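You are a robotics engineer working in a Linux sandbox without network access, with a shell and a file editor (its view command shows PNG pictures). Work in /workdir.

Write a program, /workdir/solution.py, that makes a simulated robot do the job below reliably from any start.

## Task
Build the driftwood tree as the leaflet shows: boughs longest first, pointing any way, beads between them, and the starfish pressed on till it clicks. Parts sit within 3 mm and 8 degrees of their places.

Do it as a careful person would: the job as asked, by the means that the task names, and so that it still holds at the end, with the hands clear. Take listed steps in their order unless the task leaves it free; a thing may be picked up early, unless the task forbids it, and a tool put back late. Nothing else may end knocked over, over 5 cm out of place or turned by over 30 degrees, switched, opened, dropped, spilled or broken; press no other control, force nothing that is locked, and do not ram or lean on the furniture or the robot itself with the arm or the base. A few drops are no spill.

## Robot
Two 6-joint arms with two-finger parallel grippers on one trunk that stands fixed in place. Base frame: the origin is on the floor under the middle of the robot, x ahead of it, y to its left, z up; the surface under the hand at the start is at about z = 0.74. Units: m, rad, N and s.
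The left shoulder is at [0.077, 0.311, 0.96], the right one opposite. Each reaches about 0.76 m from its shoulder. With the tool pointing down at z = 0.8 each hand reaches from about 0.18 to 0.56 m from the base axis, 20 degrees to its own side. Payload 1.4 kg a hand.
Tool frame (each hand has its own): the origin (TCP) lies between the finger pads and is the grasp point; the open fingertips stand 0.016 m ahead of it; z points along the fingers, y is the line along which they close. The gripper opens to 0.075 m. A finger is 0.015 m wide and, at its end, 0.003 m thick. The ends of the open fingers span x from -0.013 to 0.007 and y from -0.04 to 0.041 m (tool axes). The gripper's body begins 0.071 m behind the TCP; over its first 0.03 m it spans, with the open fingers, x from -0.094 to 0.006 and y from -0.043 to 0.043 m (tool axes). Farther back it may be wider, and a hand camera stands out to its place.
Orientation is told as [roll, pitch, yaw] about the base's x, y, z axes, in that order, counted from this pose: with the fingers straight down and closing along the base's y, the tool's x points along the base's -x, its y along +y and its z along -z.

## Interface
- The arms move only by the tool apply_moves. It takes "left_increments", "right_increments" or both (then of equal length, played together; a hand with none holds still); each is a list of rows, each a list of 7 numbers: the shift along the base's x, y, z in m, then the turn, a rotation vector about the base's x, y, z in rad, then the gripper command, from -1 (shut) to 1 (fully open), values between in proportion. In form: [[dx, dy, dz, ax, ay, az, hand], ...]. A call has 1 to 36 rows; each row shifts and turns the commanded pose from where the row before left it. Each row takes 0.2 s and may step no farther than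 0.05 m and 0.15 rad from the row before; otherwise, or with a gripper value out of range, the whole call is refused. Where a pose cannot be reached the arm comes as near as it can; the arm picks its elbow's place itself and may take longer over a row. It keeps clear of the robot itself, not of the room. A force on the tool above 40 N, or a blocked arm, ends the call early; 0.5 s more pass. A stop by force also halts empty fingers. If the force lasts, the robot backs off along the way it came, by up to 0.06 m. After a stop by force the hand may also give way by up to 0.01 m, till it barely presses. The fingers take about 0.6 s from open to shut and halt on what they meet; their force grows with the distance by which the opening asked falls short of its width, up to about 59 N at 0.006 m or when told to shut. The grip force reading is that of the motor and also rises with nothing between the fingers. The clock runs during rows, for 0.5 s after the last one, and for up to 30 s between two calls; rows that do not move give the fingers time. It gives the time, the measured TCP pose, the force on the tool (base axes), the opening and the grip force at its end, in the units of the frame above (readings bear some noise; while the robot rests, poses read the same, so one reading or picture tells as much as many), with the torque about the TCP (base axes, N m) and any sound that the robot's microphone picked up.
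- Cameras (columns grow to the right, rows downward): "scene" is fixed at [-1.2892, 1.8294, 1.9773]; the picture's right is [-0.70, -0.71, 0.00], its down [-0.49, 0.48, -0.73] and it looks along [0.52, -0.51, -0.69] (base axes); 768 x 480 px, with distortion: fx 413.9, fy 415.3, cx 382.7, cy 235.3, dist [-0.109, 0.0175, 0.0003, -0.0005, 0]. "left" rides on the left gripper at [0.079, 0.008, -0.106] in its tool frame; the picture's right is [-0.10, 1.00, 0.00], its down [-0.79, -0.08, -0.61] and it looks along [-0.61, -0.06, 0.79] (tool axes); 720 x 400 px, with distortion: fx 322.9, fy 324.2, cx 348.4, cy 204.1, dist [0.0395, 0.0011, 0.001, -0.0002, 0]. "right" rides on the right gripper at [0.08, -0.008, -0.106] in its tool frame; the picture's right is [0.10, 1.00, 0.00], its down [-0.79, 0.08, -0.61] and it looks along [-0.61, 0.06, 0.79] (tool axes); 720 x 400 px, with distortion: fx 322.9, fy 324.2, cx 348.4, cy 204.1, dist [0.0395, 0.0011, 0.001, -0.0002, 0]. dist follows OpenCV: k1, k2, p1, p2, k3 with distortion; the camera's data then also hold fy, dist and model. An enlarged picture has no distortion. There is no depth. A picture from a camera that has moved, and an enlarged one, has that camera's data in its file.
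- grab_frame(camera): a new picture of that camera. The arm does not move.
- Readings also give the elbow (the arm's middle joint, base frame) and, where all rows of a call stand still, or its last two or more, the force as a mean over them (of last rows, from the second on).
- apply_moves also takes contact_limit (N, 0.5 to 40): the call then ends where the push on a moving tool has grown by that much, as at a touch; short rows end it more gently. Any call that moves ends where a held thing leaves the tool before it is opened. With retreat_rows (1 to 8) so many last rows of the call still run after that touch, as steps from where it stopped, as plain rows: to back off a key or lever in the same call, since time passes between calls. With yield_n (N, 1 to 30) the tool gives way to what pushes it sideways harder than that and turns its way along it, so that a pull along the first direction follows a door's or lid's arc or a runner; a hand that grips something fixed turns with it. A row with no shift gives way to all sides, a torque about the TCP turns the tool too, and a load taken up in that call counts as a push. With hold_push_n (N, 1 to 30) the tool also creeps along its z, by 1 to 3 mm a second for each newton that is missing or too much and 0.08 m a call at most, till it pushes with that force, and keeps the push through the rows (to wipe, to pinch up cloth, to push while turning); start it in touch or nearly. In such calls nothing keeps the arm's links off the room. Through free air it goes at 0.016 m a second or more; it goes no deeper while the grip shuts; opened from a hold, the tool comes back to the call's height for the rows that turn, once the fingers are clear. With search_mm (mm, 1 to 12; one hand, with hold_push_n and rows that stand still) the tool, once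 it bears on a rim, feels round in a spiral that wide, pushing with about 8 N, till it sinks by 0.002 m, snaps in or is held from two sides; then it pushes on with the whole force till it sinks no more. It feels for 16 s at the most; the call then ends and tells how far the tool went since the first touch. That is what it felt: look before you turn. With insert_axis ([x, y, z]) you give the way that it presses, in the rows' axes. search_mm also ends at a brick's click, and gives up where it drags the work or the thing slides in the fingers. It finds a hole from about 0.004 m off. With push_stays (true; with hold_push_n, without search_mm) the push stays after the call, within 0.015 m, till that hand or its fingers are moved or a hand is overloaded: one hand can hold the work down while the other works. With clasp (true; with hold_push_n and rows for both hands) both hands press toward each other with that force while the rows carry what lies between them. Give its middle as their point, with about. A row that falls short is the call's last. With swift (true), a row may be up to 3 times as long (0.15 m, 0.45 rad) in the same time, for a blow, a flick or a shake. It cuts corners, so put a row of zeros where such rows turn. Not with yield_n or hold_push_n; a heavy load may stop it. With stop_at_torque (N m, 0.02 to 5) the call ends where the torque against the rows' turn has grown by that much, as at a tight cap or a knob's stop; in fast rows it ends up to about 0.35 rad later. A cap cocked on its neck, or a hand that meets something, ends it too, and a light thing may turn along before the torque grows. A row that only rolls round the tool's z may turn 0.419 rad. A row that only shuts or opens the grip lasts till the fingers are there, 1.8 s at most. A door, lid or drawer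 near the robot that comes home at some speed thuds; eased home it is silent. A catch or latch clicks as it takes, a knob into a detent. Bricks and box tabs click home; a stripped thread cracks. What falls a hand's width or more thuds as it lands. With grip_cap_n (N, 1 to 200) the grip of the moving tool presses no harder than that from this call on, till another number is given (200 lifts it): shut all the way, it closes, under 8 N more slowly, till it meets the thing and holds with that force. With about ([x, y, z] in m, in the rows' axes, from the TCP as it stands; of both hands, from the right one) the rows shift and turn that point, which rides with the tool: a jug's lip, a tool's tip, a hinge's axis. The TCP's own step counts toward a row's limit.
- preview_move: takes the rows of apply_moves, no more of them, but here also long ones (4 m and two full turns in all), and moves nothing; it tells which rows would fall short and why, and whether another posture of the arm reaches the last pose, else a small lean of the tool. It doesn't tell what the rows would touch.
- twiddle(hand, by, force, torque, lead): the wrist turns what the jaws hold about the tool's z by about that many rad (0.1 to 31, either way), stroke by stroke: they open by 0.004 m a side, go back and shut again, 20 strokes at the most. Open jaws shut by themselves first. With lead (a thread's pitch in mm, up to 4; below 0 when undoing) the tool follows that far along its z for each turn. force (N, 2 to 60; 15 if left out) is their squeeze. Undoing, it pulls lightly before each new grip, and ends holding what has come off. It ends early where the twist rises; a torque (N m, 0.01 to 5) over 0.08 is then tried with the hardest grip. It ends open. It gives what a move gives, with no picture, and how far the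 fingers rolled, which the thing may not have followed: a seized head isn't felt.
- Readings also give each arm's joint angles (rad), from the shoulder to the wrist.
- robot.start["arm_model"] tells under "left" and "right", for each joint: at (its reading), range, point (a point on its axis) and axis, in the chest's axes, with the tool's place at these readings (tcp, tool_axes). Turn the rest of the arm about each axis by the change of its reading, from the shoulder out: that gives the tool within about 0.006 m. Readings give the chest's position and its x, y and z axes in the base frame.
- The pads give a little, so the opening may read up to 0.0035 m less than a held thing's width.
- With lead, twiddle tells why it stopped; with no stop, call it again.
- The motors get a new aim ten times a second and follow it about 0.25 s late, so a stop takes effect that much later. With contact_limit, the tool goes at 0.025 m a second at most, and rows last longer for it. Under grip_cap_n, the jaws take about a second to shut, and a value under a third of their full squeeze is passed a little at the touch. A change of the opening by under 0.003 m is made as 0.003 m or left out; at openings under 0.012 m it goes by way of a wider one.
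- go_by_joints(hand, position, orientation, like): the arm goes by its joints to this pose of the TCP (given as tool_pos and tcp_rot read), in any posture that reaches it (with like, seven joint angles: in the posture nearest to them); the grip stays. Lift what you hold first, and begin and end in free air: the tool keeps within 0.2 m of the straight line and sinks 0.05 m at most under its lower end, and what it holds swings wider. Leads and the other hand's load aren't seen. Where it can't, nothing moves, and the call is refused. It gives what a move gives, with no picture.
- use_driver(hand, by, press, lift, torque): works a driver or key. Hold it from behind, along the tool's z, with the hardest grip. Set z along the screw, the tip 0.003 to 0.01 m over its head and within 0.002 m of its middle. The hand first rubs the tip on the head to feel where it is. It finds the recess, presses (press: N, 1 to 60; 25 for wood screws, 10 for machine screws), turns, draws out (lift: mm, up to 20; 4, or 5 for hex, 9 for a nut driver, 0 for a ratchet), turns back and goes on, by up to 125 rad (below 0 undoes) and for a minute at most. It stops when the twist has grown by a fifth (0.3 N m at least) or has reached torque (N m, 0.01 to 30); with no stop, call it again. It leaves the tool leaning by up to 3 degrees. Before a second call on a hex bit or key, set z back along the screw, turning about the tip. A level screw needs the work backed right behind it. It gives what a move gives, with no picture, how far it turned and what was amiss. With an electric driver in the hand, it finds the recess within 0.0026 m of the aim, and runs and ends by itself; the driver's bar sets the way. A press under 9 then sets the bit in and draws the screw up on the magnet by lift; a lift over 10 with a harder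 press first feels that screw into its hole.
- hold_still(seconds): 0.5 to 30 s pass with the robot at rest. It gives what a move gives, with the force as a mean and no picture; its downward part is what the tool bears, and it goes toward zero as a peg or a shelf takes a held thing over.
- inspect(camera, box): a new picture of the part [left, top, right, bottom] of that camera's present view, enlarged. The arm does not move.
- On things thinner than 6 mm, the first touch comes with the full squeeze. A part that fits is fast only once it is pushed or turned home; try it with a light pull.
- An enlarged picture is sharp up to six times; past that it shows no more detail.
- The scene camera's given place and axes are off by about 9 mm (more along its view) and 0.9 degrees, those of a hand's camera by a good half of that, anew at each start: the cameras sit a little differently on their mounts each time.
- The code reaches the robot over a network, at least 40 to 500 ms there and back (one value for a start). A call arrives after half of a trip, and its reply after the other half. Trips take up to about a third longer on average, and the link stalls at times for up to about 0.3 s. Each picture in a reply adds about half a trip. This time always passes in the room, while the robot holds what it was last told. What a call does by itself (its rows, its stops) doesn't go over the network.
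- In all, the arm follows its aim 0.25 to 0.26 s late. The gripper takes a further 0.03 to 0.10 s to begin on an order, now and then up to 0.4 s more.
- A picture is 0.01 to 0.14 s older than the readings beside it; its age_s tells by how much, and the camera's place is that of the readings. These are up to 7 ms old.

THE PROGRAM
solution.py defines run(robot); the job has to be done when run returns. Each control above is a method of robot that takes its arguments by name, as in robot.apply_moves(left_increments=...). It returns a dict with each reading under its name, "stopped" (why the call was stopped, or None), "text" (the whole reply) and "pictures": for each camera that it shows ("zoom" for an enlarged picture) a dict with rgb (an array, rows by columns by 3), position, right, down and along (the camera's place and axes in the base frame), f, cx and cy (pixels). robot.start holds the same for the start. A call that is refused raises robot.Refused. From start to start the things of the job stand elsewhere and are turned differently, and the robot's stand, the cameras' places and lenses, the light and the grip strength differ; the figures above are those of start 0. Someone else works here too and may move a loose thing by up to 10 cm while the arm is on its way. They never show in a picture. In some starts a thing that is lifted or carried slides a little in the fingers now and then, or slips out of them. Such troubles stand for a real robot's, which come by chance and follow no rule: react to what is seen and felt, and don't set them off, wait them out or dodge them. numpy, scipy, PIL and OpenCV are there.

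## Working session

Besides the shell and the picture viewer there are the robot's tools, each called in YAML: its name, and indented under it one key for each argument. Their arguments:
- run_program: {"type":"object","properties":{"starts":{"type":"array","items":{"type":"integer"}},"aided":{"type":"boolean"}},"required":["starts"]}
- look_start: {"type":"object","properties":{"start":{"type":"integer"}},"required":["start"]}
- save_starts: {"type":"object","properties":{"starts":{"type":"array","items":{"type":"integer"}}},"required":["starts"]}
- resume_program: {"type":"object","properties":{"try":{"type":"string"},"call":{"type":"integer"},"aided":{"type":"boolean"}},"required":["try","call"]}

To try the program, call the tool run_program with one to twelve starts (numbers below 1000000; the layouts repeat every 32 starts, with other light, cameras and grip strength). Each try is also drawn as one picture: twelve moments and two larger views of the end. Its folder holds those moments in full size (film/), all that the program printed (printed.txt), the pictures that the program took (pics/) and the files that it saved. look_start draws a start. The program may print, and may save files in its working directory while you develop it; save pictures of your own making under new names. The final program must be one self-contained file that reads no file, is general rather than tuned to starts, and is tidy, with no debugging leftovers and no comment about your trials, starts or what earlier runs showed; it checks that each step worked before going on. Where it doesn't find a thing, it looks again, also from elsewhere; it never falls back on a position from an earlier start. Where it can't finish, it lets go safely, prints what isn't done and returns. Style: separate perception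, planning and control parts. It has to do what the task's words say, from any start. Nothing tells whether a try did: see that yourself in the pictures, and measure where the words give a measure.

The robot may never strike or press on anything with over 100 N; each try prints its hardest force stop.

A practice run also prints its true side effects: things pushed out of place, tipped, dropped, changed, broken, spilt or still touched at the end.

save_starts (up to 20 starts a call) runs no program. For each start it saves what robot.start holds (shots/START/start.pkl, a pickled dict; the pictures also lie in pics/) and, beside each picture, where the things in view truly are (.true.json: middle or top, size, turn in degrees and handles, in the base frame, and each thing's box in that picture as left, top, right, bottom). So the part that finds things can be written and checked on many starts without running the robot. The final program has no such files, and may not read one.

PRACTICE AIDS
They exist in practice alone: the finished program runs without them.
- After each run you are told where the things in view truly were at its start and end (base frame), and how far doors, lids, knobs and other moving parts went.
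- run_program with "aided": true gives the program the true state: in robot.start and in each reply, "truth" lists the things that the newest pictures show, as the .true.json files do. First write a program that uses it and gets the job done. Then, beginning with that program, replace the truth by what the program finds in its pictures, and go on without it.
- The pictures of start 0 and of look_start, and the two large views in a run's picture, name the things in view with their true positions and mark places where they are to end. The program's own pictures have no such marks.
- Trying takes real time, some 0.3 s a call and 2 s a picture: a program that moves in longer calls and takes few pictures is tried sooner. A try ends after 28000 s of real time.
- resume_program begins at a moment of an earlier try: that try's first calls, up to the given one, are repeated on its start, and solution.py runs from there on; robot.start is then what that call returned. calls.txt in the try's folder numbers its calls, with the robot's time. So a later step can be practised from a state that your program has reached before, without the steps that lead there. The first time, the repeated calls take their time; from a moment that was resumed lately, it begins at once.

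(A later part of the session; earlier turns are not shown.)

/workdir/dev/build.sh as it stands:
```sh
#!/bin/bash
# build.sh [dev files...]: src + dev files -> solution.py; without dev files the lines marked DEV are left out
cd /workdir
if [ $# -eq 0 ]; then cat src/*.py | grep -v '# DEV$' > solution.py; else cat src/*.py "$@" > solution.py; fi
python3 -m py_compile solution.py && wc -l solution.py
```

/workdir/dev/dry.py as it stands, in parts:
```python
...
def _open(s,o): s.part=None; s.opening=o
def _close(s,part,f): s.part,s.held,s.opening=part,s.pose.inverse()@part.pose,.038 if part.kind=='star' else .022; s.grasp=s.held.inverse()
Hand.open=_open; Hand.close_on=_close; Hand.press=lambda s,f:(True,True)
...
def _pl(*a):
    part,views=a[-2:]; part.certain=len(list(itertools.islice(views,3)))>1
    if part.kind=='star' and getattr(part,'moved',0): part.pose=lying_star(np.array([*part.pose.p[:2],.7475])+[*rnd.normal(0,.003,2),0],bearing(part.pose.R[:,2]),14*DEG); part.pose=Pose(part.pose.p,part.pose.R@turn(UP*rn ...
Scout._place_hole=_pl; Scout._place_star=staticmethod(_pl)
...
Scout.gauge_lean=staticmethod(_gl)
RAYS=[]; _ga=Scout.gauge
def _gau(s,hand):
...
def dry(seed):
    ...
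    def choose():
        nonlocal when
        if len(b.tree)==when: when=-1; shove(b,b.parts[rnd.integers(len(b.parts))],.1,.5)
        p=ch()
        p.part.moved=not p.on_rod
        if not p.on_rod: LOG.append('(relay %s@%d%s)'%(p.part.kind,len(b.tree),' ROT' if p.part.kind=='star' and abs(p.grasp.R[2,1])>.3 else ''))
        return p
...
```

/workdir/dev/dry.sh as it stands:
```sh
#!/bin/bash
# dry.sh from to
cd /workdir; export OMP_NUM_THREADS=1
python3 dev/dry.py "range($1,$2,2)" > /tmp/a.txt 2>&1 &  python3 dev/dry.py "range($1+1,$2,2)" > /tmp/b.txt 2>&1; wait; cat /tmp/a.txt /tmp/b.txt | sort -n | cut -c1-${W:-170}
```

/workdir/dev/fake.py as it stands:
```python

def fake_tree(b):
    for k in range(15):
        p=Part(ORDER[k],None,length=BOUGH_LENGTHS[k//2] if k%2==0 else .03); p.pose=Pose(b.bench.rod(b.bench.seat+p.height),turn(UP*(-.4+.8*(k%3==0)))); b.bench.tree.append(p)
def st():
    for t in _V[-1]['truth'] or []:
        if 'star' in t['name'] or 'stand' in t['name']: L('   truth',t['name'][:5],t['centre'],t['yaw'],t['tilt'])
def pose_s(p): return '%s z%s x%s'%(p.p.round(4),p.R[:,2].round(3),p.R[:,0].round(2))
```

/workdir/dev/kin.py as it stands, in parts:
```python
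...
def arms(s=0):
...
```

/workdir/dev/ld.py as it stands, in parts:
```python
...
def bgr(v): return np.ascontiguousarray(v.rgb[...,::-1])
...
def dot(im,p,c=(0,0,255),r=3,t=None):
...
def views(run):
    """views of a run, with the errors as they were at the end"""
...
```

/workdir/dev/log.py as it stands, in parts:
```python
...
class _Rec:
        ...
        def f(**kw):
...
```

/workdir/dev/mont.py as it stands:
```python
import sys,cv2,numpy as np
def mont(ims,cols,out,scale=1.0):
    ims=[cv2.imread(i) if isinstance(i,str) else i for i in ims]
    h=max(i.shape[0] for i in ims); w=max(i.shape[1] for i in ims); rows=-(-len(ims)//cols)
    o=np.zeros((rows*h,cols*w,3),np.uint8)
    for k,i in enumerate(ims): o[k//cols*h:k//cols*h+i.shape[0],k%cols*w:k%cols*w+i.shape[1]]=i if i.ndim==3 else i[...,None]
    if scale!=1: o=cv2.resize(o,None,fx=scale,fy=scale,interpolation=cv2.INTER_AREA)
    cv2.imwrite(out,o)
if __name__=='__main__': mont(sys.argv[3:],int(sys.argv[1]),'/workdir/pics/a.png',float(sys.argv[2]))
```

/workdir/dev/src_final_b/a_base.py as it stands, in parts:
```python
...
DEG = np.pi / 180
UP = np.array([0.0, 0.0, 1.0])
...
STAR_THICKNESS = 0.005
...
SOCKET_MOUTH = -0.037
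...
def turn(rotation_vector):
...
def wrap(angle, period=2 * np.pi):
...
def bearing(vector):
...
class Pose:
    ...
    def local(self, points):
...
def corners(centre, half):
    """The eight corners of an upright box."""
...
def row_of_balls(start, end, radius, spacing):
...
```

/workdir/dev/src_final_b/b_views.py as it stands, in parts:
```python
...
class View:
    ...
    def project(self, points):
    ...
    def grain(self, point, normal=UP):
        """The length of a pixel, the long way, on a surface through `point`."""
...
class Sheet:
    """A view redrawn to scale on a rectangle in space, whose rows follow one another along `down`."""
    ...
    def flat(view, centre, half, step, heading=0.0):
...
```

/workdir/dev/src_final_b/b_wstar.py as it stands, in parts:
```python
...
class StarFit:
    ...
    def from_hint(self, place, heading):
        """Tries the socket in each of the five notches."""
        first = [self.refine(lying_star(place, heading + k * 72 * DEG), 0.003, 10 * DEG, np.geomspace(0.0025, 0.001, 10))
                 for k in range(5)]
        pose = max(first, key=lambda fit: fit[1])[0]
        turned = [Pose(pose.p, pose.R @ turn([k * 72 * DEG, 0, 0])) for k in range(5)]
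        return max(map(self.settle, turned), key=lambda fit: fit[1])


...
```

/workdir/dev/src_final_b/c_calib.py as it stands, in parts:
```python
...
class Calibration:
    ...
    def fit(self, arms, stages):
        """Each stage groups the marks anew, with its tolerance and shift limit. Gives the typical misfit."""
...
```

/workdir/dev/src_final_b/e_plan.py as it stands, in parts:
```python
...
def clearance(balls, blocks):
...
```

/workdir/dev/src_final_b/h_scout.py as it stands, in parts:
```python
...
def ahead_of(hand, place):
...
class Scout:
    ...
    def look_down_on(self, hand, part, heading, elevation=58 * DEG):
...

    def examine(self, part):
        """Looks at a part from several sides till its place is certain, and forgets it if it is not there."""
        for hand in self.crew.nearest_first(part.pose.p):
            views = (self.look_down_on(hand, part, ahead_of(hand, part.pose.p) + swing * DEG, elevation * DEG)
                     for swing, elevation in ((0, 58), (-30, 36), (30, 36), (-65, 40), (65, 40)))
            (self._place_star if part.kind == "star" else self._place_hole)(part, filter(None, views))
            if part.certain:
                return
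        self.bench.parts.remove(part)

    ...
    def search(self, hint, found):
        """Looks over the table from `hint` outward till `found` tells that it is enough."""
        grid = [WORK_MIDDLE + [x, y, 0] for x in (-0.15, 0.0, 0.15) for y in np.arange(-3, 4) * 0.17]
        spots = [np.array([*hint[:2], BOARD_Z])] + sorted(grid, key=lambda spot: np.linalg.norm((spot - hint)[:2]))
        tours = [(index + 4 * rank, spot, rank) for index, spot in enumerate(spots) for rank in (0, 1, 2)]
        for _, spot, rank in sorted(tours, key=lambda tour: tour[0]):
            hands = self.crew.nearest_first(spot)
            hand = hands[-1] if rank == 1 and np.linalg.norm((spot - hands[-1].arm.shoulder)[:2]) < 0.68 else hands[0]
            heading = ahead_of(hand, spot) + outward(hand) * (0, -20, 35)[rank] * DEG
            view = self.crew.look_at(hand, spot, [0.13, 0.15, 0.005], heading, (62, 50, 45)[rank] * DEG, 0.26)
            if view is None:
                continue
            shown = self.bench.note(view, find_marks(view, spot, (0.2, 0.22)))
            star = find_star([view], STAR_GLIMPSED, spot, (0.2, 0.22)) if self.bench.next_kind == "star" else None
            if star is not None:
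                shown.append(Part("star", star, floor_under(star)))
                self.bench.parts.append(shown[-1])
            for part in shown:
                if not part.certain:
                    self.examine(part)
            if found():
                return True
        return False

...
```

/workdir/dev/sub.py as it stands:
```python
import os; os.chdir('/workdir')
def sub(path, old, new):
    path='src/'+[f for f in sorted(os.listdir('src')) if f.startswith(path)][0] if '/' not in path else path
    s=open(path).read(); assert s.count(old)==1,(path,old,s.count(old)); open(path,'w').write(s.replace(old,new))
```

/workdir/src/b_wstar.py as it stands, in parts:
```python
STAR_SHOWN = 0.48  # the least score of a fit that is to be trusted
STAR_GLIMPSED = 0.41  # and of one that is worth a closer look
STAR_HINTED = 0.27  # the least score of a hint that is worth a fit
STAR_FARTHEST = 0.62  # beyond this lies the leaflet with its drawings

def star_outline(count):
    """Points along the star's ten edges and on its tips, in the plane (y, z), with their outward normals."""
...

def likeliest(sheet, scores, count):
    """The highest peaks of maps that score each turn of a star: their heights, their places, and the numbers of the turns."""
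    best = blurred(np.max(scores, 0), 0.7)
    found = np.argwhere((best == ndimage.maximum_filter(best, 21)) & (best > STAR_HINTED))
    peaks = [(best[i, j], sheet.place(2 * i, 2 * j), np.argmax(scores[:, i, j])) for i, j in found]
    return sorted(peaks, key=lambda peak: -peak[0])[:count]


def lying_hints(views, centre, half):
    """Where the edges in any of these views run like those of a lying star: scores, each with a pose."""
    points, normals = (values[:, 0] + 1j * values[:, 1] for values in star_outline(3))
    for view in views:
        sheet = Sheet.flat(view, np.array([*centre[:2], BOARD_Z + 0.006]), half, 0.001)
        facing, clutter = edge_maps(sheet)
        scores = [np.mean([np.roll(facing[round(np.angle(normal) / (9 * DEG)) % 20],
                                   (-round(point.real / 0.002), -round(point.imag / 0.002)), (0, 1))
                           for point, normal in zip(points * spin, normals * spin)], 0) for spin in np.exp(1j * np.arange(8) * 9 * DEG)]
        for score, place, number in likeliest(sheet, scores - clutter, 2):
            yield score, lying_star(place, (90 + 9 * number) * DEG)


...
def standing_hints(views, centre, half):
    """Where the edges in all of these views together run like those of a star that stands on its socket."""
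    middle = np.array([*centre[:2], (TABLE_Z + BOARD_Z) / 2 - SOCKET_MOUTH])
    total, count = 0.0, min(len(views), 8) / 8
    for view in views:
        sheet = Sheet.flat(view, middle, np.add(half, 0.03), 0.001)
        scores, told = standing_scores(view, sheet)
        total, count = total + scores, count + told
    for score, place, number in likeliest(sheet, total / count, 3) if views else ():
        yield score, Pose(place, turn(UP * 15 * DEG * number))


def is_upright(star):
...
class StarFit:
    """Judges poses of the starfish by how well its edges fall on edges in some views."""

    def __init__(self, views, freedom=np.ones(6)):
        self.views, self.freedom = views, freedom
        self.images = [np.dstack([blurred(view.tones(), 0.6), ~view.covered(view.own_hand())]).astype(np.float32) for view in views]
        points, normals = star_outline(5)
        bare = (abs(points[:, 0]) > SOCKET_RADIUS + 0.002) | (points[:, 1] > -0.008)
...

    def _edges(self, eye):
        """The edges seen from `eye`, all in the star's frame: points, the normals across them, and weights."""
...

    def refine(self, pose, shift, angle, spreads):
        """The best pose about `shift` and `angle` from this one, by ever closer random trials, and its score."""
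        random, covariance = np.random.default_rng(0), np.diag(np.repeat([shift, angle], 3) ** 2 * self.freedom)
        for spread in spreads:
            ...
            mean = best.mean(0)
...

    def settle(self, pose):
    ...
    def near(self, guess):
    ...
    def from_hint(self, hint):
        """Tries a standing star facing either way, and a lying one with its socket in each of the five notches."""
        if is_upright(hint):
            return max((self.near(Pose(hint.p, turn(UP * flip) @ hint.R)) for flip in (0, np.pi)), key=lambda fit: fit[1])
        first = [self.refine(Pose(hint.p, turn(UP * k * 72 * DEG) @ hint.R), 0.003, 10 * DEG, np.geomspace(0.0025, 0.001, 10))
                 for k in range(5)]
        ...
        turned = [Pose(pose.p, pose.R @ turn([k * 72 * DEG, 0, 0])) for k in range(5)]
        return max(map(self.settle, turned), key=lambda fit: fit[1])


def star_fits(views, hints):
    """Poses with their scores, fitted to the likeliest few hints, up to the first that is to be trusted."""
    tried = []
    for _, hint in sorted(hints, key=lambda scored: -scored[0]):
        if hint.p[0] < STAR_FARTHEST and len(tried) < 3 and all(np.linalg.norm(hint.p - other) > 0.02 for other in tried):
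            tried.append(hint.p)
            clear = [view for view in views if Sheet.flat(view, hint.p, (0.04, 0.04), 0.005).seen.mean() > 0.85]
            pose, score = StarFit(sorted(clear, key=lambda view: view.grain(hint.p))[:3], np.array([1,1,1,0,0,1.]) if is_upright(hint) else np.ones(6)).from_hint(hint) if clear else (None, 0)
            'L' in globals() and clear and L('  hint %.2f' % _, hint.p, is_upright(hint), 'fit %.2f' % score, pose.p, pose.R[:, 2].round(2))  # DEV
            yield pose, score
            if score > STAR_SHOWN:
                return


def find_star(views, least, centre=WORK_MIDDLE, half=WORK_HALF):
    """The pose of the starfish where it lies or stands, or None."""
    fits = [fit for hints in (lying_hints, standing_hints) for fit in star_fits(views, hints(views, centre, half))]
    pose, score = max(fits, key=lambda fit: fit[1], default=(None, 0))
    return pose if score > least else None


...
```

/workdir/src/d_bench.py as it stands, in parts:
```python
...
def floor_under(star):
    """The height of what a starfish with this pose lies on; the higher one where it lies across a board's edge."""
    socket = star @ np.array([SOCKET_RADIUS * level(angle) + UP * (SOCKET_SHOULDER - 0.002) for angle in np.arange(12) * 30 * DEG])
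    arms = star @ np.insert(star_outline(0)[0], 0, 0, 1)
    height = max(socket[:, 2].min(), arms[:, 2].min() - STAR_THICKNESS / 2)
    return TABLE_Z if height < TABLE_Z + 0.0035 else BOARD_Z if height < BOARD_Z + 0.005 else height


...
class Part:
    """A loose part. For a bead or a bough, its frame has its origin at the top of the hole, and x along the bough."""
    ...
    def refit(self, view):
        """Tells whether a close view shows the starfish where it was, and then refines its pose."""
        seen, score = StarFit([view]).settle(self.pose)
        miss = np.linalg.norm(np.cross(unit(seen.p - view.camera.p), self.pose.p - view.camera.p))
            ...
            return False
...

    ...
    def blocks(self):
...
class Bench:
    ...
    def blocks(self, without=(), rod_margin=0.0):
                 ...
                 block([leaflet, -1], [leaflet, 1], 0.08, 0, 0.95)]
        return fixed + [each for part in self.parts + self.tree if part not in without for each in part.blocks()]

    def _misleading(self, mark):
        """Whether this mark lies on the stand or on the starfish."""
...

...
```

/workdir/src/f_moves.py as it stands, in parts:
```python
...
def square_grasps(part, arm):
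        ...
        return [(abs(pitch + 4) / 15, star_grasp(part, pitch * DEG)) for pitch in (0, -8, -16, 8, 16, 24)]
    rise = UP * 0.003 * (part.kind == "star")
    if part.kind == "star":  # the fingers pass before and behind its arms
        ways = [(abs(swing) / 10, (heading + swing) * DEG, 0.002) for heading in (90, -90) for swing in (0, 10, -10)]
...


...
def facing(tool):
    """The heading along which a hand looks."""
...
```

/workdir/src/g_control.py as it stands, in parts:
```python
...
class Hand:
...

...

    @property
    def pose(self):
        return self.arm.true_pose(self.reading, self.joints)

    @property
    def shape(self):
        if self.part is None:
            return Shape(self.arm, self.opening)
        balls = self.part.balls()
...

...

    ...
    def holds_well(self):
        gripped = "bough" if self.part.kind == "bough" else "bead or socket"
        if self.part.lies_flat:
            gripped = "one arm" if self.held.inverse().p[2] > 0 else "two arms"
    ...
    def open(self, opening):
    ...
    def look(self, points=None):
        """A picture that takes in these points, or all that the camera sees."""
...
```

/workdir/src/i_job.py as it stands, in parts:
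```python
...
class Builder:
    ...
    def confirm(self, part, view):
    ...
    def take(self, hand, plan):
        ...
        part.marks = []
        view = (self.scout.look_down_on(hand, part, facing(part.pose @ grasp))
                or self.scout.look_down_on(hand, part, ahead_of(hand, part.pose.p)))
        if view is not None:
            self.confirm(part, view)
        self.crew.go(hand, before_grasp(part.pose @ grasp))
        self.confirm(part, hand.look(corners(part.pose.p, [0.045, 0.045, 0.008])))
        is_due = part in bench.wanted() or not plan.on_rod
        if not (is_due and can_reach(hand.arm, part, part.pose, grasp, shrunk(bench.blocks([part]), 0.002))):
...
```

```bash
cd /workdir; python - <<'E'
exec(open('/workdir/dev/sub.py').read())
sub('b_ws','''    def __init__(self, views, freedom=np.ones(6)):
        self.views, self.freedom = views, freedom
''','''    FREEDOM = np.ones(6)  # to shift along and to turn about the base's axes

    def __init__(self, views):
        self.views = views
''')
sub('b_ws','''** 2 * self.freedom)''','''** 2 * self.FREEDOM)''')
sub('b_ws','''        """Tries a standing star facing either way, and a lying one with its socket in each of the five notches."""
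        if is_upright(hint):
            return max((self.near(Pose(hint.p, turn(UP * flip) @ hint.R)) for flip in (0, np.pi)), key=lambda fit: fit[1])
''','''        """Tries the socket in each of the five notches."""
''')
sub('b_ws','''        return max(map(self.settle, turned), key=lambda fit: fit[1])
''','''        pose, score = max(map(self.settle, turned), key=lambda fit: fit[1])
        return pose, score * (abs(pose.R[2, 2]) < STAR_STEEPEST)


class StandingStarFit(StarFit):
    """The same for a starfish that stands on its socket: it cannot lean, and its foreshortened outline scores less."""

    FREEDOM = np.array([1, 1, 1, 0, 0, 1])

    def scores(self, pose, changes, spread):
        return super().scores(pose, changes, spread) + 0.05

    def from_hint(self, hint):
        """Tries it facing either way."""
        return max((self.near(Pose(hint.p, turn(UP * flip) @ hint.R)) for flip in (0, np.pi)), key=lambda fit: fit[1])


def fit_for(loose_star, views):
    return (StandingStarFit if is_upright(loose_star) else StarFit)(views)
''')
sub('b_ws','''StarFit(sorted(clear, key=lambda view: view.grain(hint.p))[:3], np.array([1,1,1,0,0,1.]) if is_upright(hint) else np.ones(6)).from_hint(hint)''','''fit_for(hint, sorted(clear, key=lambda view: view.grain(hint.p))[:3]).from_hint(hint)''')
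sub('b_ws','''STAR_HINTED = 0.27  # the least score of a hint that is worth a fit
''','''STAR_STEEPEST = np.sin(40 * DEG)  # of a star that lies
''')
sub('b_ws','''def likeliest(sheet, scores, count):''','''def likeliest(sheet, scores, least, count):''')
sub('b_ws','''(best > STAR_HINTED)''','''(best > least)''')
sub('b_ws','''scores - clutter, 2)''','''scores - clutter, 0.27, 2)''')
sub('b_ws','''total / count, 3)''','''total / count, 0.24, 3)''')
sub('d_','''    """The height of what a starfish with this pose lies on; the higher one where it lies across a board's edge."""''','''    """The height of what a starfish with this pose rests on; the higher one where it lies across a board's edge."""''')
sub('d_','''    height = max(socket[:, 2].min(), arms[:, 2].min() - STAR_THICKNESS / 2)
''','''    height = star.p[2] + SOCKET_MOUTH if is_upright(star) else max(socket[:, 2].min(), arms[:, 2].min() - STAR_THICKNESS / 2)
''')
sub('d_','''    @property
    def lies_flat(self):
        """Whether this is the starfish and it does not stand on its socket."""
        return self.kind == "star" and not is_upright(self.pose)
''','''    @property
    def is_standing_star(self):
        return self.kind == "star" and is_upright(self.pose)

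    @property
    def is_lying_star(self):
        return self.kind == "star" and not is_upright(self.pose)
''')
sub('d_','''StarFit([view]).settle(self.pose)''','''fit_for(self.pose, [view]).settle(self.pose)''')
sub('h_','''            views = (self.look_down_on(hand, part, ahead_of(hand, part.pose.p) + swing * DEG, elevation * DEG)
                     for swing, elevation in ((0, 58), (-30, 36), (30, 36), (-65, 40), (65, 40)))''','''            views = (self.look_down_on(hand, part, ahead_of(hand, part.pose.p) + swing * DEG, elevation * DEG)
                     for swing, elevation in ((0, 28 if part.is_standing_star else 58), (-30, 36), (30, 36), (-65, 40), (65, 40)))''')
sub('h_','''    def examine(self, part):''','''    def look_before_taking(self, hand, part, heading):
        """A view from where the hand will come, or else from where it can; of a standing starfish, from nearer its face."""
        if part.is_standing_star:
            swings = sorted((55 * DEG, -55 * DEG), key=lambda swing: abs(wrap(heading + swing - ahead_of(hand, part.pose.p))))
            return self.look_down_on(hand, part, heading + swings[0], 36 * DEG)
        return self.look_down_on(hand, part, heading) or self.look_down_on(hand, part, ahead_of(hand, part.pose.p))

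    def examine(self, part):''')
sub('i_','''        view = (self.scout.look_down_on(hand, part, facing(part.pose @ grasp))
                or self.scout.look_down_on(hand, part, ahead_of(hand, part.pose.p)))
''','''        view = self.scout.look_before_taking(hand, part, facing(part.pose @ grasp))
''')
sub('i_','''        self.confirm(part, hand.look(corners(part.pose.p, [0.045, 0.045, 0.008])))
''','''        if not part.is_standing_star:  # which shows edge on from here
            self.confirm(part, hand.look(corners(part.pose.p, [0.045, 0.045, 0.008])))
''')
sub('f_','''    rise = UP * 0.003 * (part.kind == "star")
    if part.kind == "star":  #''','''    rise = UP * 0.003 * part.is_standing_star
    if part.is_standing_star:  #''')
E
sed -i 's/lies_flat/is_lying_star/g' src/*.py; grep -n "is_lying_star\|is_standing_star" src/*.py | cut -c1-190
cat > dev/t64.py <<'E'
exec(open('/workdir/dev/ld.py').read())
import time
OUT=[]
def L(*a): OUT.append('%s%s/%s'%('S' if a[2] else 'l',a[0][-4:],a[3][4:]))
for run in sys.argv[1:]:
  V=views(run); t0=time.time(); T=[(t['centre'],t['yaw']) for v in V[:32] for t in v.truth or [] if 'star' in t['name']][-1]
  W=[v for v in V[:32] if v.f<1000 and '_rod_tip_marks' not in v.who and 'survey' in v.who]; OUT.clear()
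  p=find_star(W,STAR_GLIMPSED); print(run,T[0][2],'miss',p and round(np.linalg.norm((p.p-T[0])[:2])*1e3),p and is_upright(p),*OUT,'%.0fs'%(time.time()-t0),flush=True)
E
export OMP_NUM_THREADS=1; ls -d runs/04[58]* runs/053* | tr '\n' ' '; python dev/t64.py 060_start26 060_start90 059_start58 $(cd runs; ls -d 053*) > /tmp/a.txt & python dev/t64.py $(cd runs; ls -d 045* 048*) > /tmp/b.txt; wait; cat /tmp/a.txt /tmp/b.txt
```

```text
src/d_bench.py:35:    def is_standing_star(self):
src/d_bench.py:39:    def is_lying_star(self):
src/f_moves.py:26:    return 0.062 if part.is_lying_star else 0.044
src/f_moves.py:54:    if part.is_lying_star:
src/f_moves.py:56:    rise = UP * 0.003 * part.is_standing_star
src/f_moves.py:57:    if part.is_standing_star:  # the fingers pass before and behind its arms
src/f_moves.py:71:    ways = [(pitch, -1) for pitch in (0, -12, 12, -24, 24)] + [(36, 1), (48, 1)] if part.is_lying_star else []
src/f_moves.py:78:    if part.is_lying_star:
src/f_moves.py:160:    leans = (0.0, 4 * DEG) if part.is_lying_star else (0.0,)  # the starfish may have to be righted
src/f_moves.py:188:        pose = (lying_star(place + UP * 0.008, heading, 14 * DEG) if part.is_lying_star
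src/f_moves.py:193:        fingers = [pose @ (STAR_GRIP + [0, y, 0]) for y in (-0.036, 0.036) if part.is_lying_star]
src/g_control.py:63:        if self.part.is_lying_star:
src/h_scout.py:91:        if part.is_standing_star:
src/h_scout.py:100:                     for swing, elevation in ((0, 28 if part.is_standing_star else 58), (-30, 36), (30, 36), (-65, 40), (65, 40)))
src/i_job.py:60:        if not part.is_standing_star:  # which shows edge on from here
src/i_job.py:107:            if hand.part.is_lying_star and attempt < 3:
runs/045_start34 runs/045_start41 runs/045_start42 runs/045_start43 runs/045_start75 runs/045_start78 runs/045_start80 runs/045_start83 runs/048_start107 runs/048_start112 runs/048_start65 runs/048_start66 runs/048_start69 runs/048_start72 runs/048_start76 runs/048_start77 runs/053_start101 runs/053_start102 runs/053_start104 runs/053_start105 runs/053_start106 runs/053_start108 runs/053_start110 runs/053_start96 runs/053_start98 runs/053_start99 060_start26 0.783 miss 11 True l0.34/0.40 l0.32/0.42 l0.30/0.00 S0.35/0.52 23s
060_start90 0.783 miss 11 True l0.34/0.00 l0.31/0.00 l0.30/0.41 S0.34/0.50 25s
059_start58 0.783 miss 11 True l0.32/0.45 l0.31/0.42 l0.30/0.45 S0.35/0.51 25s
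053_start101 0.748 miss 4 False l0.47/0.63 S0.26/0.42 S0.25/0.35 S0.25/0.39 24s
053_start102 0.751 miss 3 False l0.54/0.64 S0.27/0.44 S0.26/0.42 24s
053_start104 0.756 miss 18 False l0.41/0.61 22s
053_start105 0.748 miss 1 False l0.54/0.66 23s
053_start106 0.756 miss 7 False l0.49/0.62 S0.28/0.45 S0.26/0.41 S0.25/0.42 25s
053_start108 0.756 miss 9 False l0.52/0.67 S0.34/0.45 22s
053_start110 0.755 miss 6 False l0.52/0.57 21s
053_start96 0.756 miss 6 False l0.50/0.58 S0.31/0.40 S0.27/0.46 S0.27/0.42 24s
053_start98 0.756 miss 6 False l0.43/0.58 S0.26/0.40 S0.25/0.45 23s
053_start99 0.748 miss 11 False l0.45/0.60 23s
045_start34 0.756 miss 6 False l0.41/0.59 S0.25/0.41 S0.24/0.47 23s
045_start41 0.748 miss 3 False l0.51/0.66 21s
045_start42 0.756 miss 9 False l0.48/0.62 S0.28/0.45 S0.26/0.40 23s
045_start43 0.753 miss 8 False l0.45/0.49 S0.28/0.34 23s
045_start75 0.753 miss 8 False l0.48/0.50 S0.29/0.30 23s
045_start78 0.755 miss 7 False l0.50/0.61 22s
045_start80 0.752 miss 12 False l0.42/0.55 S0.24/0.42 23s
045_start83 0.754 miss 18 False l0.55/0.61 S0.26/0.39 S0.26/0.41 25s
048_start107 0.753 miss 8 False l0.44/0.48 21s
048_start112 0.752 miss 11 False l0.43/0.56 S0.26/0.43 S0.26/0.27 S0.25/0.47 23s
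048_start65 0.756 miss 14 False l0.46/0.59 S0.32/0.39 25s
048_start66 0.756 miss 4 False l0.42/0.61 S0.26/0.40 S0.25/0.36 23s
048_start69 0.748 miss 4 False l0.46/0.64 S0.25/0.42 S0.24/0.40 S0.24/0.40 26s
048_start72 0.756 miss 17 False l0.41/0.57 25s
048_start76 0.756 miss 9 False l0.51/0.63 S0.34/0.45 25s
048_start77 0.756 miss 14 False l0.51/0.59 24s
```

```bash
cd /workdir; python - <<'E'
exec(open('/workdir/dev/sub.py').read())
sub('h_','''            if star is not None:
                shown.append(Part("star"''','''            if star is not None and clearance(row_of_balls(view.camera.p, star.p, 0.005, 0.01), self.bench.tree_blocks()) > 0:
                shown.append(Part("star"''')
sub('d_','''    def _misleading(self''','''    def tree_blocks(self):
        return [each for part in self.tree for each in part.blocks()]

    def _misleading(self''')
sub('d_','''        return fixed + [each for part in self.parts + self.tree if part not in without for each in part.blocks()]
''','''        return fixed + [each for part in self.parts + self.tree if part not in without for each in part.blocks()]
''')
E
cat > dev/t65.py <<'E'
exec(open('/workdir/dev/ld.py').read())
OUT=[]
def L(*a): OUT.append('%s%s'%('S' if a[2] else 'l',a[3][5:]))
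for run in sys.argv[1:]:
  V=views(run); E=[v for v in V if '_place_star' in v.who]; o=[]
  while len(E)>=3:
    W,E=E[:3],E[3:]
    if W[2].n!=W[0].n+2: continue
    c=np.mean(W[0].points,0); OUT.clear(); p=find_star(W,STAR_SHOWN,c,(.07,.07)); o.append(' '.join(OUT)+('' if p and not is_upright(p) else ' !!'))
  print(run,' | '.join(o),flush=True)
E
export OMP_NUM_THREADS=1; python dev/t65.py $(cd runs; ls -d 053*) > /tmp/a.txt & python dev/t65.py $(cd runs; ls -d 045* 048*) > /tmp/b.txt; wait; cat /tmp/a.txt /tmp/b.txt
```

```text
053_start101 l.62
053_start102 l.60
053_start104 l.59
053_start105 l.65
053_start106 l.65
053_start108 l.63 | l.60
053_start110 l.61 S.45 S.47 | l.60
053_start96 l.54 | l.56 S.43
053_start98 l.53 | l.54 | l.41 S.49 !! | l.41 S.45 !! | l.61 | l.62 | l.61
053_start99 l.61
045_start34 l.55 | l.61 | l.61 | l.61 | l.60 | l.61 | l.56
045_start41 l.65 | l.63
045_start42 l.64
045_start43 l.58 | l.57 | l.65 | l.60
045_start75 l.58 | l.59
045_start78 l.60
045_start80 l.61 | l.62
045_start83 l.62 | l.59
048_start107 l.59 | l.59
048_start112 l.60
048_start65 l.57 | l.62 |  !! |  !! | l.42 l.35 !! |  !!
048_start66 l.55 | l.63
048_start69 l.60
048_start72 l.59
048_start76 l.62
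048_start77 l.62 S.45
```

```bash
cd /workdir; cat > dev/t66.py <<'E'
exec(open('/workdir/dev/ld.py').read())
V=views('053_start98'); E=[v for v in V if '_place_star' in v.who][6:12]; ims=[]
for W in (E[:3],E[3:]):
    c=np.mean(W[0].points,0); p,s=max(star_fits(W,standing_hints(W,c,(.07,.07))),key=lambda f:f[1]); print(p.p,s,[ (t['centre'],t['tilt']) for t in W[0].truth if 'star' in t['name']])
    for v in W:
        im=bgr(v).copy()
        for q in v.project(p@StarFit([v])._edges(p.local(v.camera.p))[0]): dot(im,q,(255,0,0),1)
        ims.append(im)
mont(ims,3,'/workdir/pics/a.png',.6)
E
python dev/t66.py
```

```text
[ 0.4988 -0.0132  0.7899] 0.48874978614734355 [([0.343, -0.221, 0.748], 104)]
[ 0.5228 -0.0052  0.784 ] 0.45244838474767984 [([0.343, -0.221, 0.748], 104)]
```

View /workdir/pics/a.png

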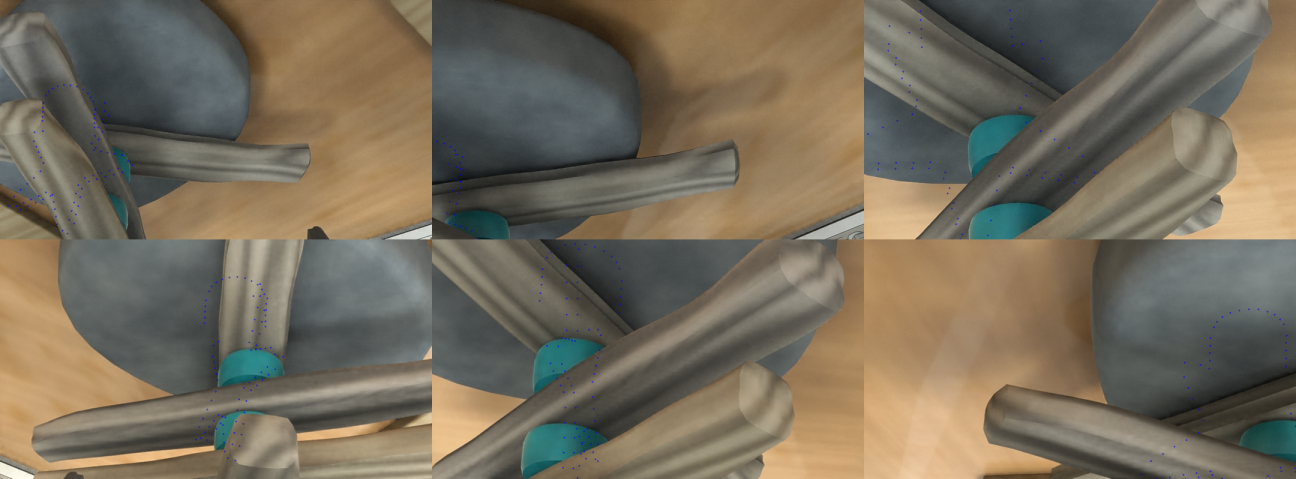

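```bash
cd /workdir; grep -n "def tones" -A8 src/*.py | cut -d- -f3-; grep -n "def brightness" -A6 src/*.py | cut -d- -f3-; cat > dev/t67.py <<'E'
exec(open('/workdir/dev/ld.py').read())
arms_=np.array([r*np.array([0,np.sin(a),np.cos(a)]) for a in np.arange(5)*72*DEG for r in (.006,.012,.018,.024)])
R=[]
_ff=fit_for
def fit_for(h,views):
    f=_ff(h,views); fh=f.from_hint
    def g(hint):
        p,s=fh(hint); w=[]
        for v,im in zip(f.views,f.images):
            t=cv2.remap(im,v.project(p@arms_)[None].astype(np.float32),None,cv2.INTER_LINEAR)[0]; t=t[t[:,3]>.99]
            if len(t): w+=list(t[:,0]-t[:,2])
        true=np.linalg.norm((p.p-T)[:2])<.022 and is_upright(p)==(T[2]>.77) and s>.45
        if s>.38 and w: R.append((true,round(float(np.percentile(w,25)),2),round(float(s),2),is_upright(p)))
        return p,s
    f.from_hint=g; return f
for run in sys.argv[1:]:
  V=views(run); T=np.array([t['centre'] for v in V[:32] for t in v.truth or [] if 'star' in t['name']][-1])
  W=[v for v in V[:32] if v.f<1000 and '_rod_tip_marks' not in v.who and 'survey' in v.who]; find_star(W,.4)
  E=[v for v in V if '_place_star' in v.who]
  while len(E)>=3:
    W,E=E[:3],E[3:]; tt=[t['centre'] for v in W for t in v.truth or [] if 'star' in t['name']]
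    if W[2].n!=W[0].n+2: continue
    T=np.array(tt[-1]) if tt else np.zeros(3)
    find_star(W,STAR_SHOWN,np.mean(W[0].points,0),(.07,.07))
print('true',sorted(r[1] for r in R if r[0])); print('false',sorted((r[1],r[2]) for r in R if not r[0]))
E
export OMP_NUM_THREADS=1; python dev/t67.py 060_start26 060_start90 $(cd runs; ls -d 053*) > /tmp/a.txt & python dev/t67.py $(cd runs; ls -d 045* 048*) > /tmp/b.txt; wait; cat /tmp/a.txt /tmp/b.txt
```

```text
src/b_views.py:56:    def tones(self):
        """The logarithms of the colours, whose differences do not depend on the exposure."""
        return np.log(self.rgb.astype(np.float32) + 8)

    def covered(self, solids):
        """Which pixels these convex solids, each given by its corners, take up."""
        mask = np.zeros(self.rgb.shape[:2], np.uint8)
        for solid in solids:
            outline = cv2.convexHull(np.clip(self.project(solid), -3e4, 3e4).round().astype(np.int32))
src/b_views.py:166:def brightness(tones):
    """What is overexposed is brighter than it shows."""
    return tones.max(2) + np.interp(tones.min(2), np.log([200, 263]), [0, 0.3]).astype(np.float32)


def hole_response(sheet):
    """How much darker each spot is than the darkest point of a hole's rim round it."""
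true [0.39, 0.42, 0.48, 0.54, 0.56, 0.57, 0.58, 0.59, 0.59, 0.59, 0.6, 0.61, 0.61, 0.61, 0.63, 0.64, 0.64, 0.65, 0.65, 0.68, 0.69, 0.69, 0.72, 0.72, 0.72, 0.73, 0.75, 0.78, 0.8]
false [(-0.95, 0.45), (-0.08, 0.41), (0.11, 0.41), (0.11, 0.45), (0.12, 0.49), (0.18, 0.42), (0.23, 0.42), (0.23, 0.42), (0.24, 0.39), (0.24, 0.45), (0.24, 0.46), (0.26, 0.41), (0.31, 0.41), (0.37, 0.42), (0.37, 0.44), (0.39, 0.42), (0.42, 0.4), (0.47, 0.4), (0.56, 0.45), (0.56, 0.45), (0.57, 0.43), (0.6, 0.4), (0.64, 0.47)]
true [0.32, 0.4, 0.42, 0.43, 0.46, 0.46, 0.47, 0.47, 0.47, 0.48, 0.48, 0.51, 0.51, 0.51, 0.52, 0.53, 0.53, 0.53, 0.53, 0.54, 0.55, 0.55, 0.56, 0.58, 0.58, 0.59, 0.59, 0.6, 0.6, 0.61, 0.62, 0.62, 0.62, 0.63, 0.63, 0.64, 0.65, 0.65, 0.66, 0.68, 0.68, 0.69, 0.69, 0.7, 0.71, 0.74, 0.74, 0.75]
false [(-0.02, 0.42), (0.03, 0.4), (0.09, 0.47), (0.19, 0.4), (0.2, 0.39), (0.23, 0.42), (0.26, 0.47), (0.27, 0.43), (0.27, 0.45), (0.35, 0.42), (0.37, 0.41), (0.4, 0.4), (0.42, 0.45), (0.51, 0.4), (0.54, 0.45), (0.63, 0.41), (0.65, 0.39)]
```

```bash
cd /workdir; python - <<'E'
exec(open('/workdir/dev/sub.py').read())
sub('h_','''            if star is not None and clearance(row_of_balls(view.camera.p, star.p, 0.005, 0.01), self.bench.tree_blocks()) > 0:
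''','''            if star is not None:
''')
sub('d_','''    def tree_blocks(self):
        return [each for part in self.tree for each in part.blocks()]

''','')
sub('b_ws','''    def refine(self, pose''','''    def pallor(self, pose):
        """By how much the inside of a star with this pose falls short of being orange."""
        inside = pose @ np.insert(np.vstack([star_outline(0)[0] * share for share in (0.17, 0.35, 0.52, 0.7)]), 0, 0, 1)
        red, _, blue, seen = np.vstack([cv2.remap(image, view.project(inside[None]).astype(np.float32), None, cv2.INTER_LINEAR)[0]
                                        for view, image in zip(self.views, self.images)]).T
        return max(STAR_WARMTH - np.percentile(np.where(seen > 0.99, red - blue, STAR_WARMTH), 25), 0)

    def refine(self, pose''')
sub('b_ws','''STAR_STEEPEST =''','''STAR_WARMTH = 0.35  # the logarithm of the least ratio of its red to its blue
STAR_STEEPEST =''')
s=open('src/b_wstar.py').read()
i=s.index('def star_fits('); j=s.index('def find_star(')
s=s[:i]+'''def star_fits(views, hints):
    """Poses with their scores, fitted to the likeliest few hints, up to the first that is to be trusted."""
    tried = []
    for _, hint in sorted(hints, key=lambda scored: -scored[0]):
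        if hint.p[0] > STAR_FARTHEST or len(tried) == 3 or any(np.linalg.norm(hint.p - other) < 0.02 for other in tried):
            continue
        tried.append(hint.p)
        clear = [view for view in views if Sheet.flat(view, hint.p, (0.04, 0.04), 0.005).seen.mean() > 0.85]
        if clear:
            fit = fit_for(hint, sorted(clear, key=lambda view: view.grain(hint.p))[:3])
            pose, score = fit.from_hint(hint)
            score -= fit.pallor(pose) / 2
            'L' in globals() and L('  hint %.2f' % _, hint.p, is_upright(hint), 'fit %.2f' % score, pose.p, pose.R[:, 2].round(2))  # DEV
            yield pose, score
            if score > STAR_SHOWN:
                return


'''+s[j:]
open('src/b_wstar.py','w').write(s)
s=open('dev/dry.py').read()
s=s.replace("""    when=-1
""","""    when=-1
    if os.environ.get('STAND'):
        star=[p for p in b.parts if p.kind=='star'][0]; star.pose=Pose(np.array([*star.pose.p[:2],star.floor-SOCKET_MOUTH]),turn(UP*(rnd.uniform(0,7) if seed>=20 else 0))); LOG.append('S%s%.0f'%((star.pose.p-b.tip)[:2].round(2),wrap(bearing(star.pose.R[:,0]),np.pi)/DEG))
""").replace("""    if part.kind=='star' and getattr(part,'moved',0):""","""    if part.is_lying_star and getattr(part,'moved',0):""").replace(".038 if part.kind=='star'",".038 if part.is_lying_star").replace("' ROT' if p.part.kind=='star'","' ROT' if p.part.is_lying_star").replace("""RAYS=[]; _ga""","""_pp=plan_press
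def plan_press(arms,star,blocks):
    a,t=_pp(arms,star,blocks); m=abs(wrap(facing(t)-bearing(star.pose.R[:,0]),np.pi))/DEG
    if m>5 and len(arms)>1: LOG.append('press%s%.0f'%(a.side[0],m))
    return a,t
RAYS=[]; _ga""")
open('dev/dry.py','w').write(s)
E
python dev/t65.py 053_start98; STAND=1 dev/dry.sh 0 20
```

```text
053_start98 l.53 | l.54 | l.19 S.37 !! | l.29 S0.20 !! | l.61 | l.62 | l.61
0 OK 32 25s S[-0.06 -0.15]0 (relay bough@12)
1 OK 32 28s S[-0.06 -0.16]0 (relay bough@12)
2 OK 32 26s S[-0.07 -0.13]0 (relay bough@12)
3 OK 32 29s S[-0.08 -0.13]0
4 OK 32 27s S[-0.09 -0.13]0
5 OK 34 25s S[-0.07 -0.11]0
6 OK 32 24s S[-0.1  -0.17]0
7 OK 32 35s S[-0.01 -0.17]0 (relay bough@6)
8 OK 32 27s S[ 0.02 -0.15]0
9 OK 32 28s S[-0.1  -0.12]0
10 OK 32 28s S[-0.06 -0.17]0 (relay bough@8) (relay bough@12)
11 OK 32 30s S[-0.01 -0.12]0
12 OK 32 25s S[-0.07 -0.16]0 (relay bough@12)
13 OK 32 31s S[-0.02 -0.13]0 (relay bough@12)
14 OK 32 29s S[-0.07 -0.16]0
15 OK 32 27s S[ 0.01 -0.15]0
16 OK 32 30s S[-0.1  -0.17]0 (relay bough@8) (relay bough@14) noview:look_down:look_b
17 OK 32 26s S[-0.04 -0.13]0
18 OK 32 23s S[-0.09 -0.16]0
19 OK 32 23s S[-0.01 -0.12]0
```

```bash
cd /workdir; python - <<'E'
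exec(open('/workdir/dev/sub.py').read())
sub('h_','''        if part.is_standing_star:
            swings = sorted((55 * DEG, -55 * DEG), key=lambda swing: abs(wrap(heading + swing - ahead_of(hand, part.pose.p))))
            return self.look_down_on(hand, part, heading + swings[0], 36 * DEG)
        return self.look_down_on(hand, part, heading) or self.look_down_on(hand, part, ahead_of(hand, part.pose.p))
''','''        ahead = ahead_of(hand, part.pose.p)
        if not part.is_standing_star:
            return self.look_down_on(hand, part, heading) or self.look_down_on(hand, part, ahead)
        swing = np.copysign(55 * DEG, wrap(ahead - heading))
        return self.look_down_on(hand, part, heading + swing, 36 * DEG) or self.look_down_on(hand, part, heading - swing, 36 * DEG)
''')
E
STAND=1 dev/dry.sh 20 50; dev/build.sh dev/fake.py dev/log.py
```

```text
20 OK 32 25s S[-0.06 -0.15]-68 <bough [0.1  0.21]> (relay bough@12)
21 OK 32 26s S[-0.06 -0.16]-47 <white [0.02 0.17]> (relay bough@12)
22 OK 32 25s S[-0.07 -0.13]-33 <green [ 0.01 -0.14]> (relay bough@12)
23 OK 32 28s S[-0.08 -0.13]-82 <white [-0.06  0.33]>
24 OK 32 27s S[-0.09 -0.13]-48 <bough [0.06 0.2 ]>
25 OK 32 26s S[-0.07 -0.11]64 <teal [-0.11  0.38]>
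26 OK 32 27s S[-0.1  -0.17]17
27 FAIL 30 40s S[-0.01 -0.17]-80 (relay bough@6) <star [ 0.06 -0.12]> !15 r cannot be taken as it lies*14
28 OK 32 29s S[ 0.02 -0.15]-18 <bough [0.   0.23]>
29 OK 32 30s S[-0.1  -0.12]20
30 OK 32 31s S[-0.06 -0.17]-85 <bough [0.12 0.22]> (relay bough@8) (relay bough@12)
31 OK 32 33s S[-0.01 -0.12]2 <bough [0.12 0.17]>
32 OK 32 26s S[-0.07 -0.16]64 (relay bough@12)
33 OK 32 31s S[-0.02 -0.13]-2 (relay bough@12)
34 OK 32 31s S[-0.07 -0.16]2 <green [-0.12  0.16]>
35 OK 36 29s S[ 0.01 -0.15]-44 <teal [0.09 0.1 ]> (relay bough@12)
36 OK 32 59s S[-0.1  -0.17]72 (relay bough@0)*2 (relay bough@8) (relay bough@14) noview:look_down:look_b
37 OK 32 29s S[-0.04 -0.13]-78 <bough [0.09 0.34]> (relay bough@12)
38 OK 32 25s S[-0.09 -0.16]15 <star [-0.11 -0.11]>
39 OK 32 25s S[-0.01 -0.12]21
40 OK 32 26s S[-0.06 -0.15]-67 (relay bough@12) <star [-0.09 -0.13]>
41 OK 32 30s S[-0.06 -0.16]23 <star [ 0.03 -0.11]>
42 OK 32 27s S[-0.07 -0.13]-50 <bough [ 0.12 -0.21]> (relay bough@12)
43 FAIL 30 36s S[-0.08 -0.13]82 <star [-0.06 -0.06]> !15 r cannot be taken as it lies*14
44 OK 32 27s S[-0.09 -0.13]49
45 OK 32 25s S[-0.07 -0.11]50
46 OK 32 27s S[-0.1  -0.17]3 <star [-0.04 -0.18]> (relay bough@12)
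47 OK 32 31s S[-0.01 -0.17]-62 <star [-0.01 -0.08]> (relay star@2)
48 OK 32 27s S[ 0.02 -0.15]-25
49 OK 32 28s S[-0.1  -0.12]-34
2405 solution.py
```

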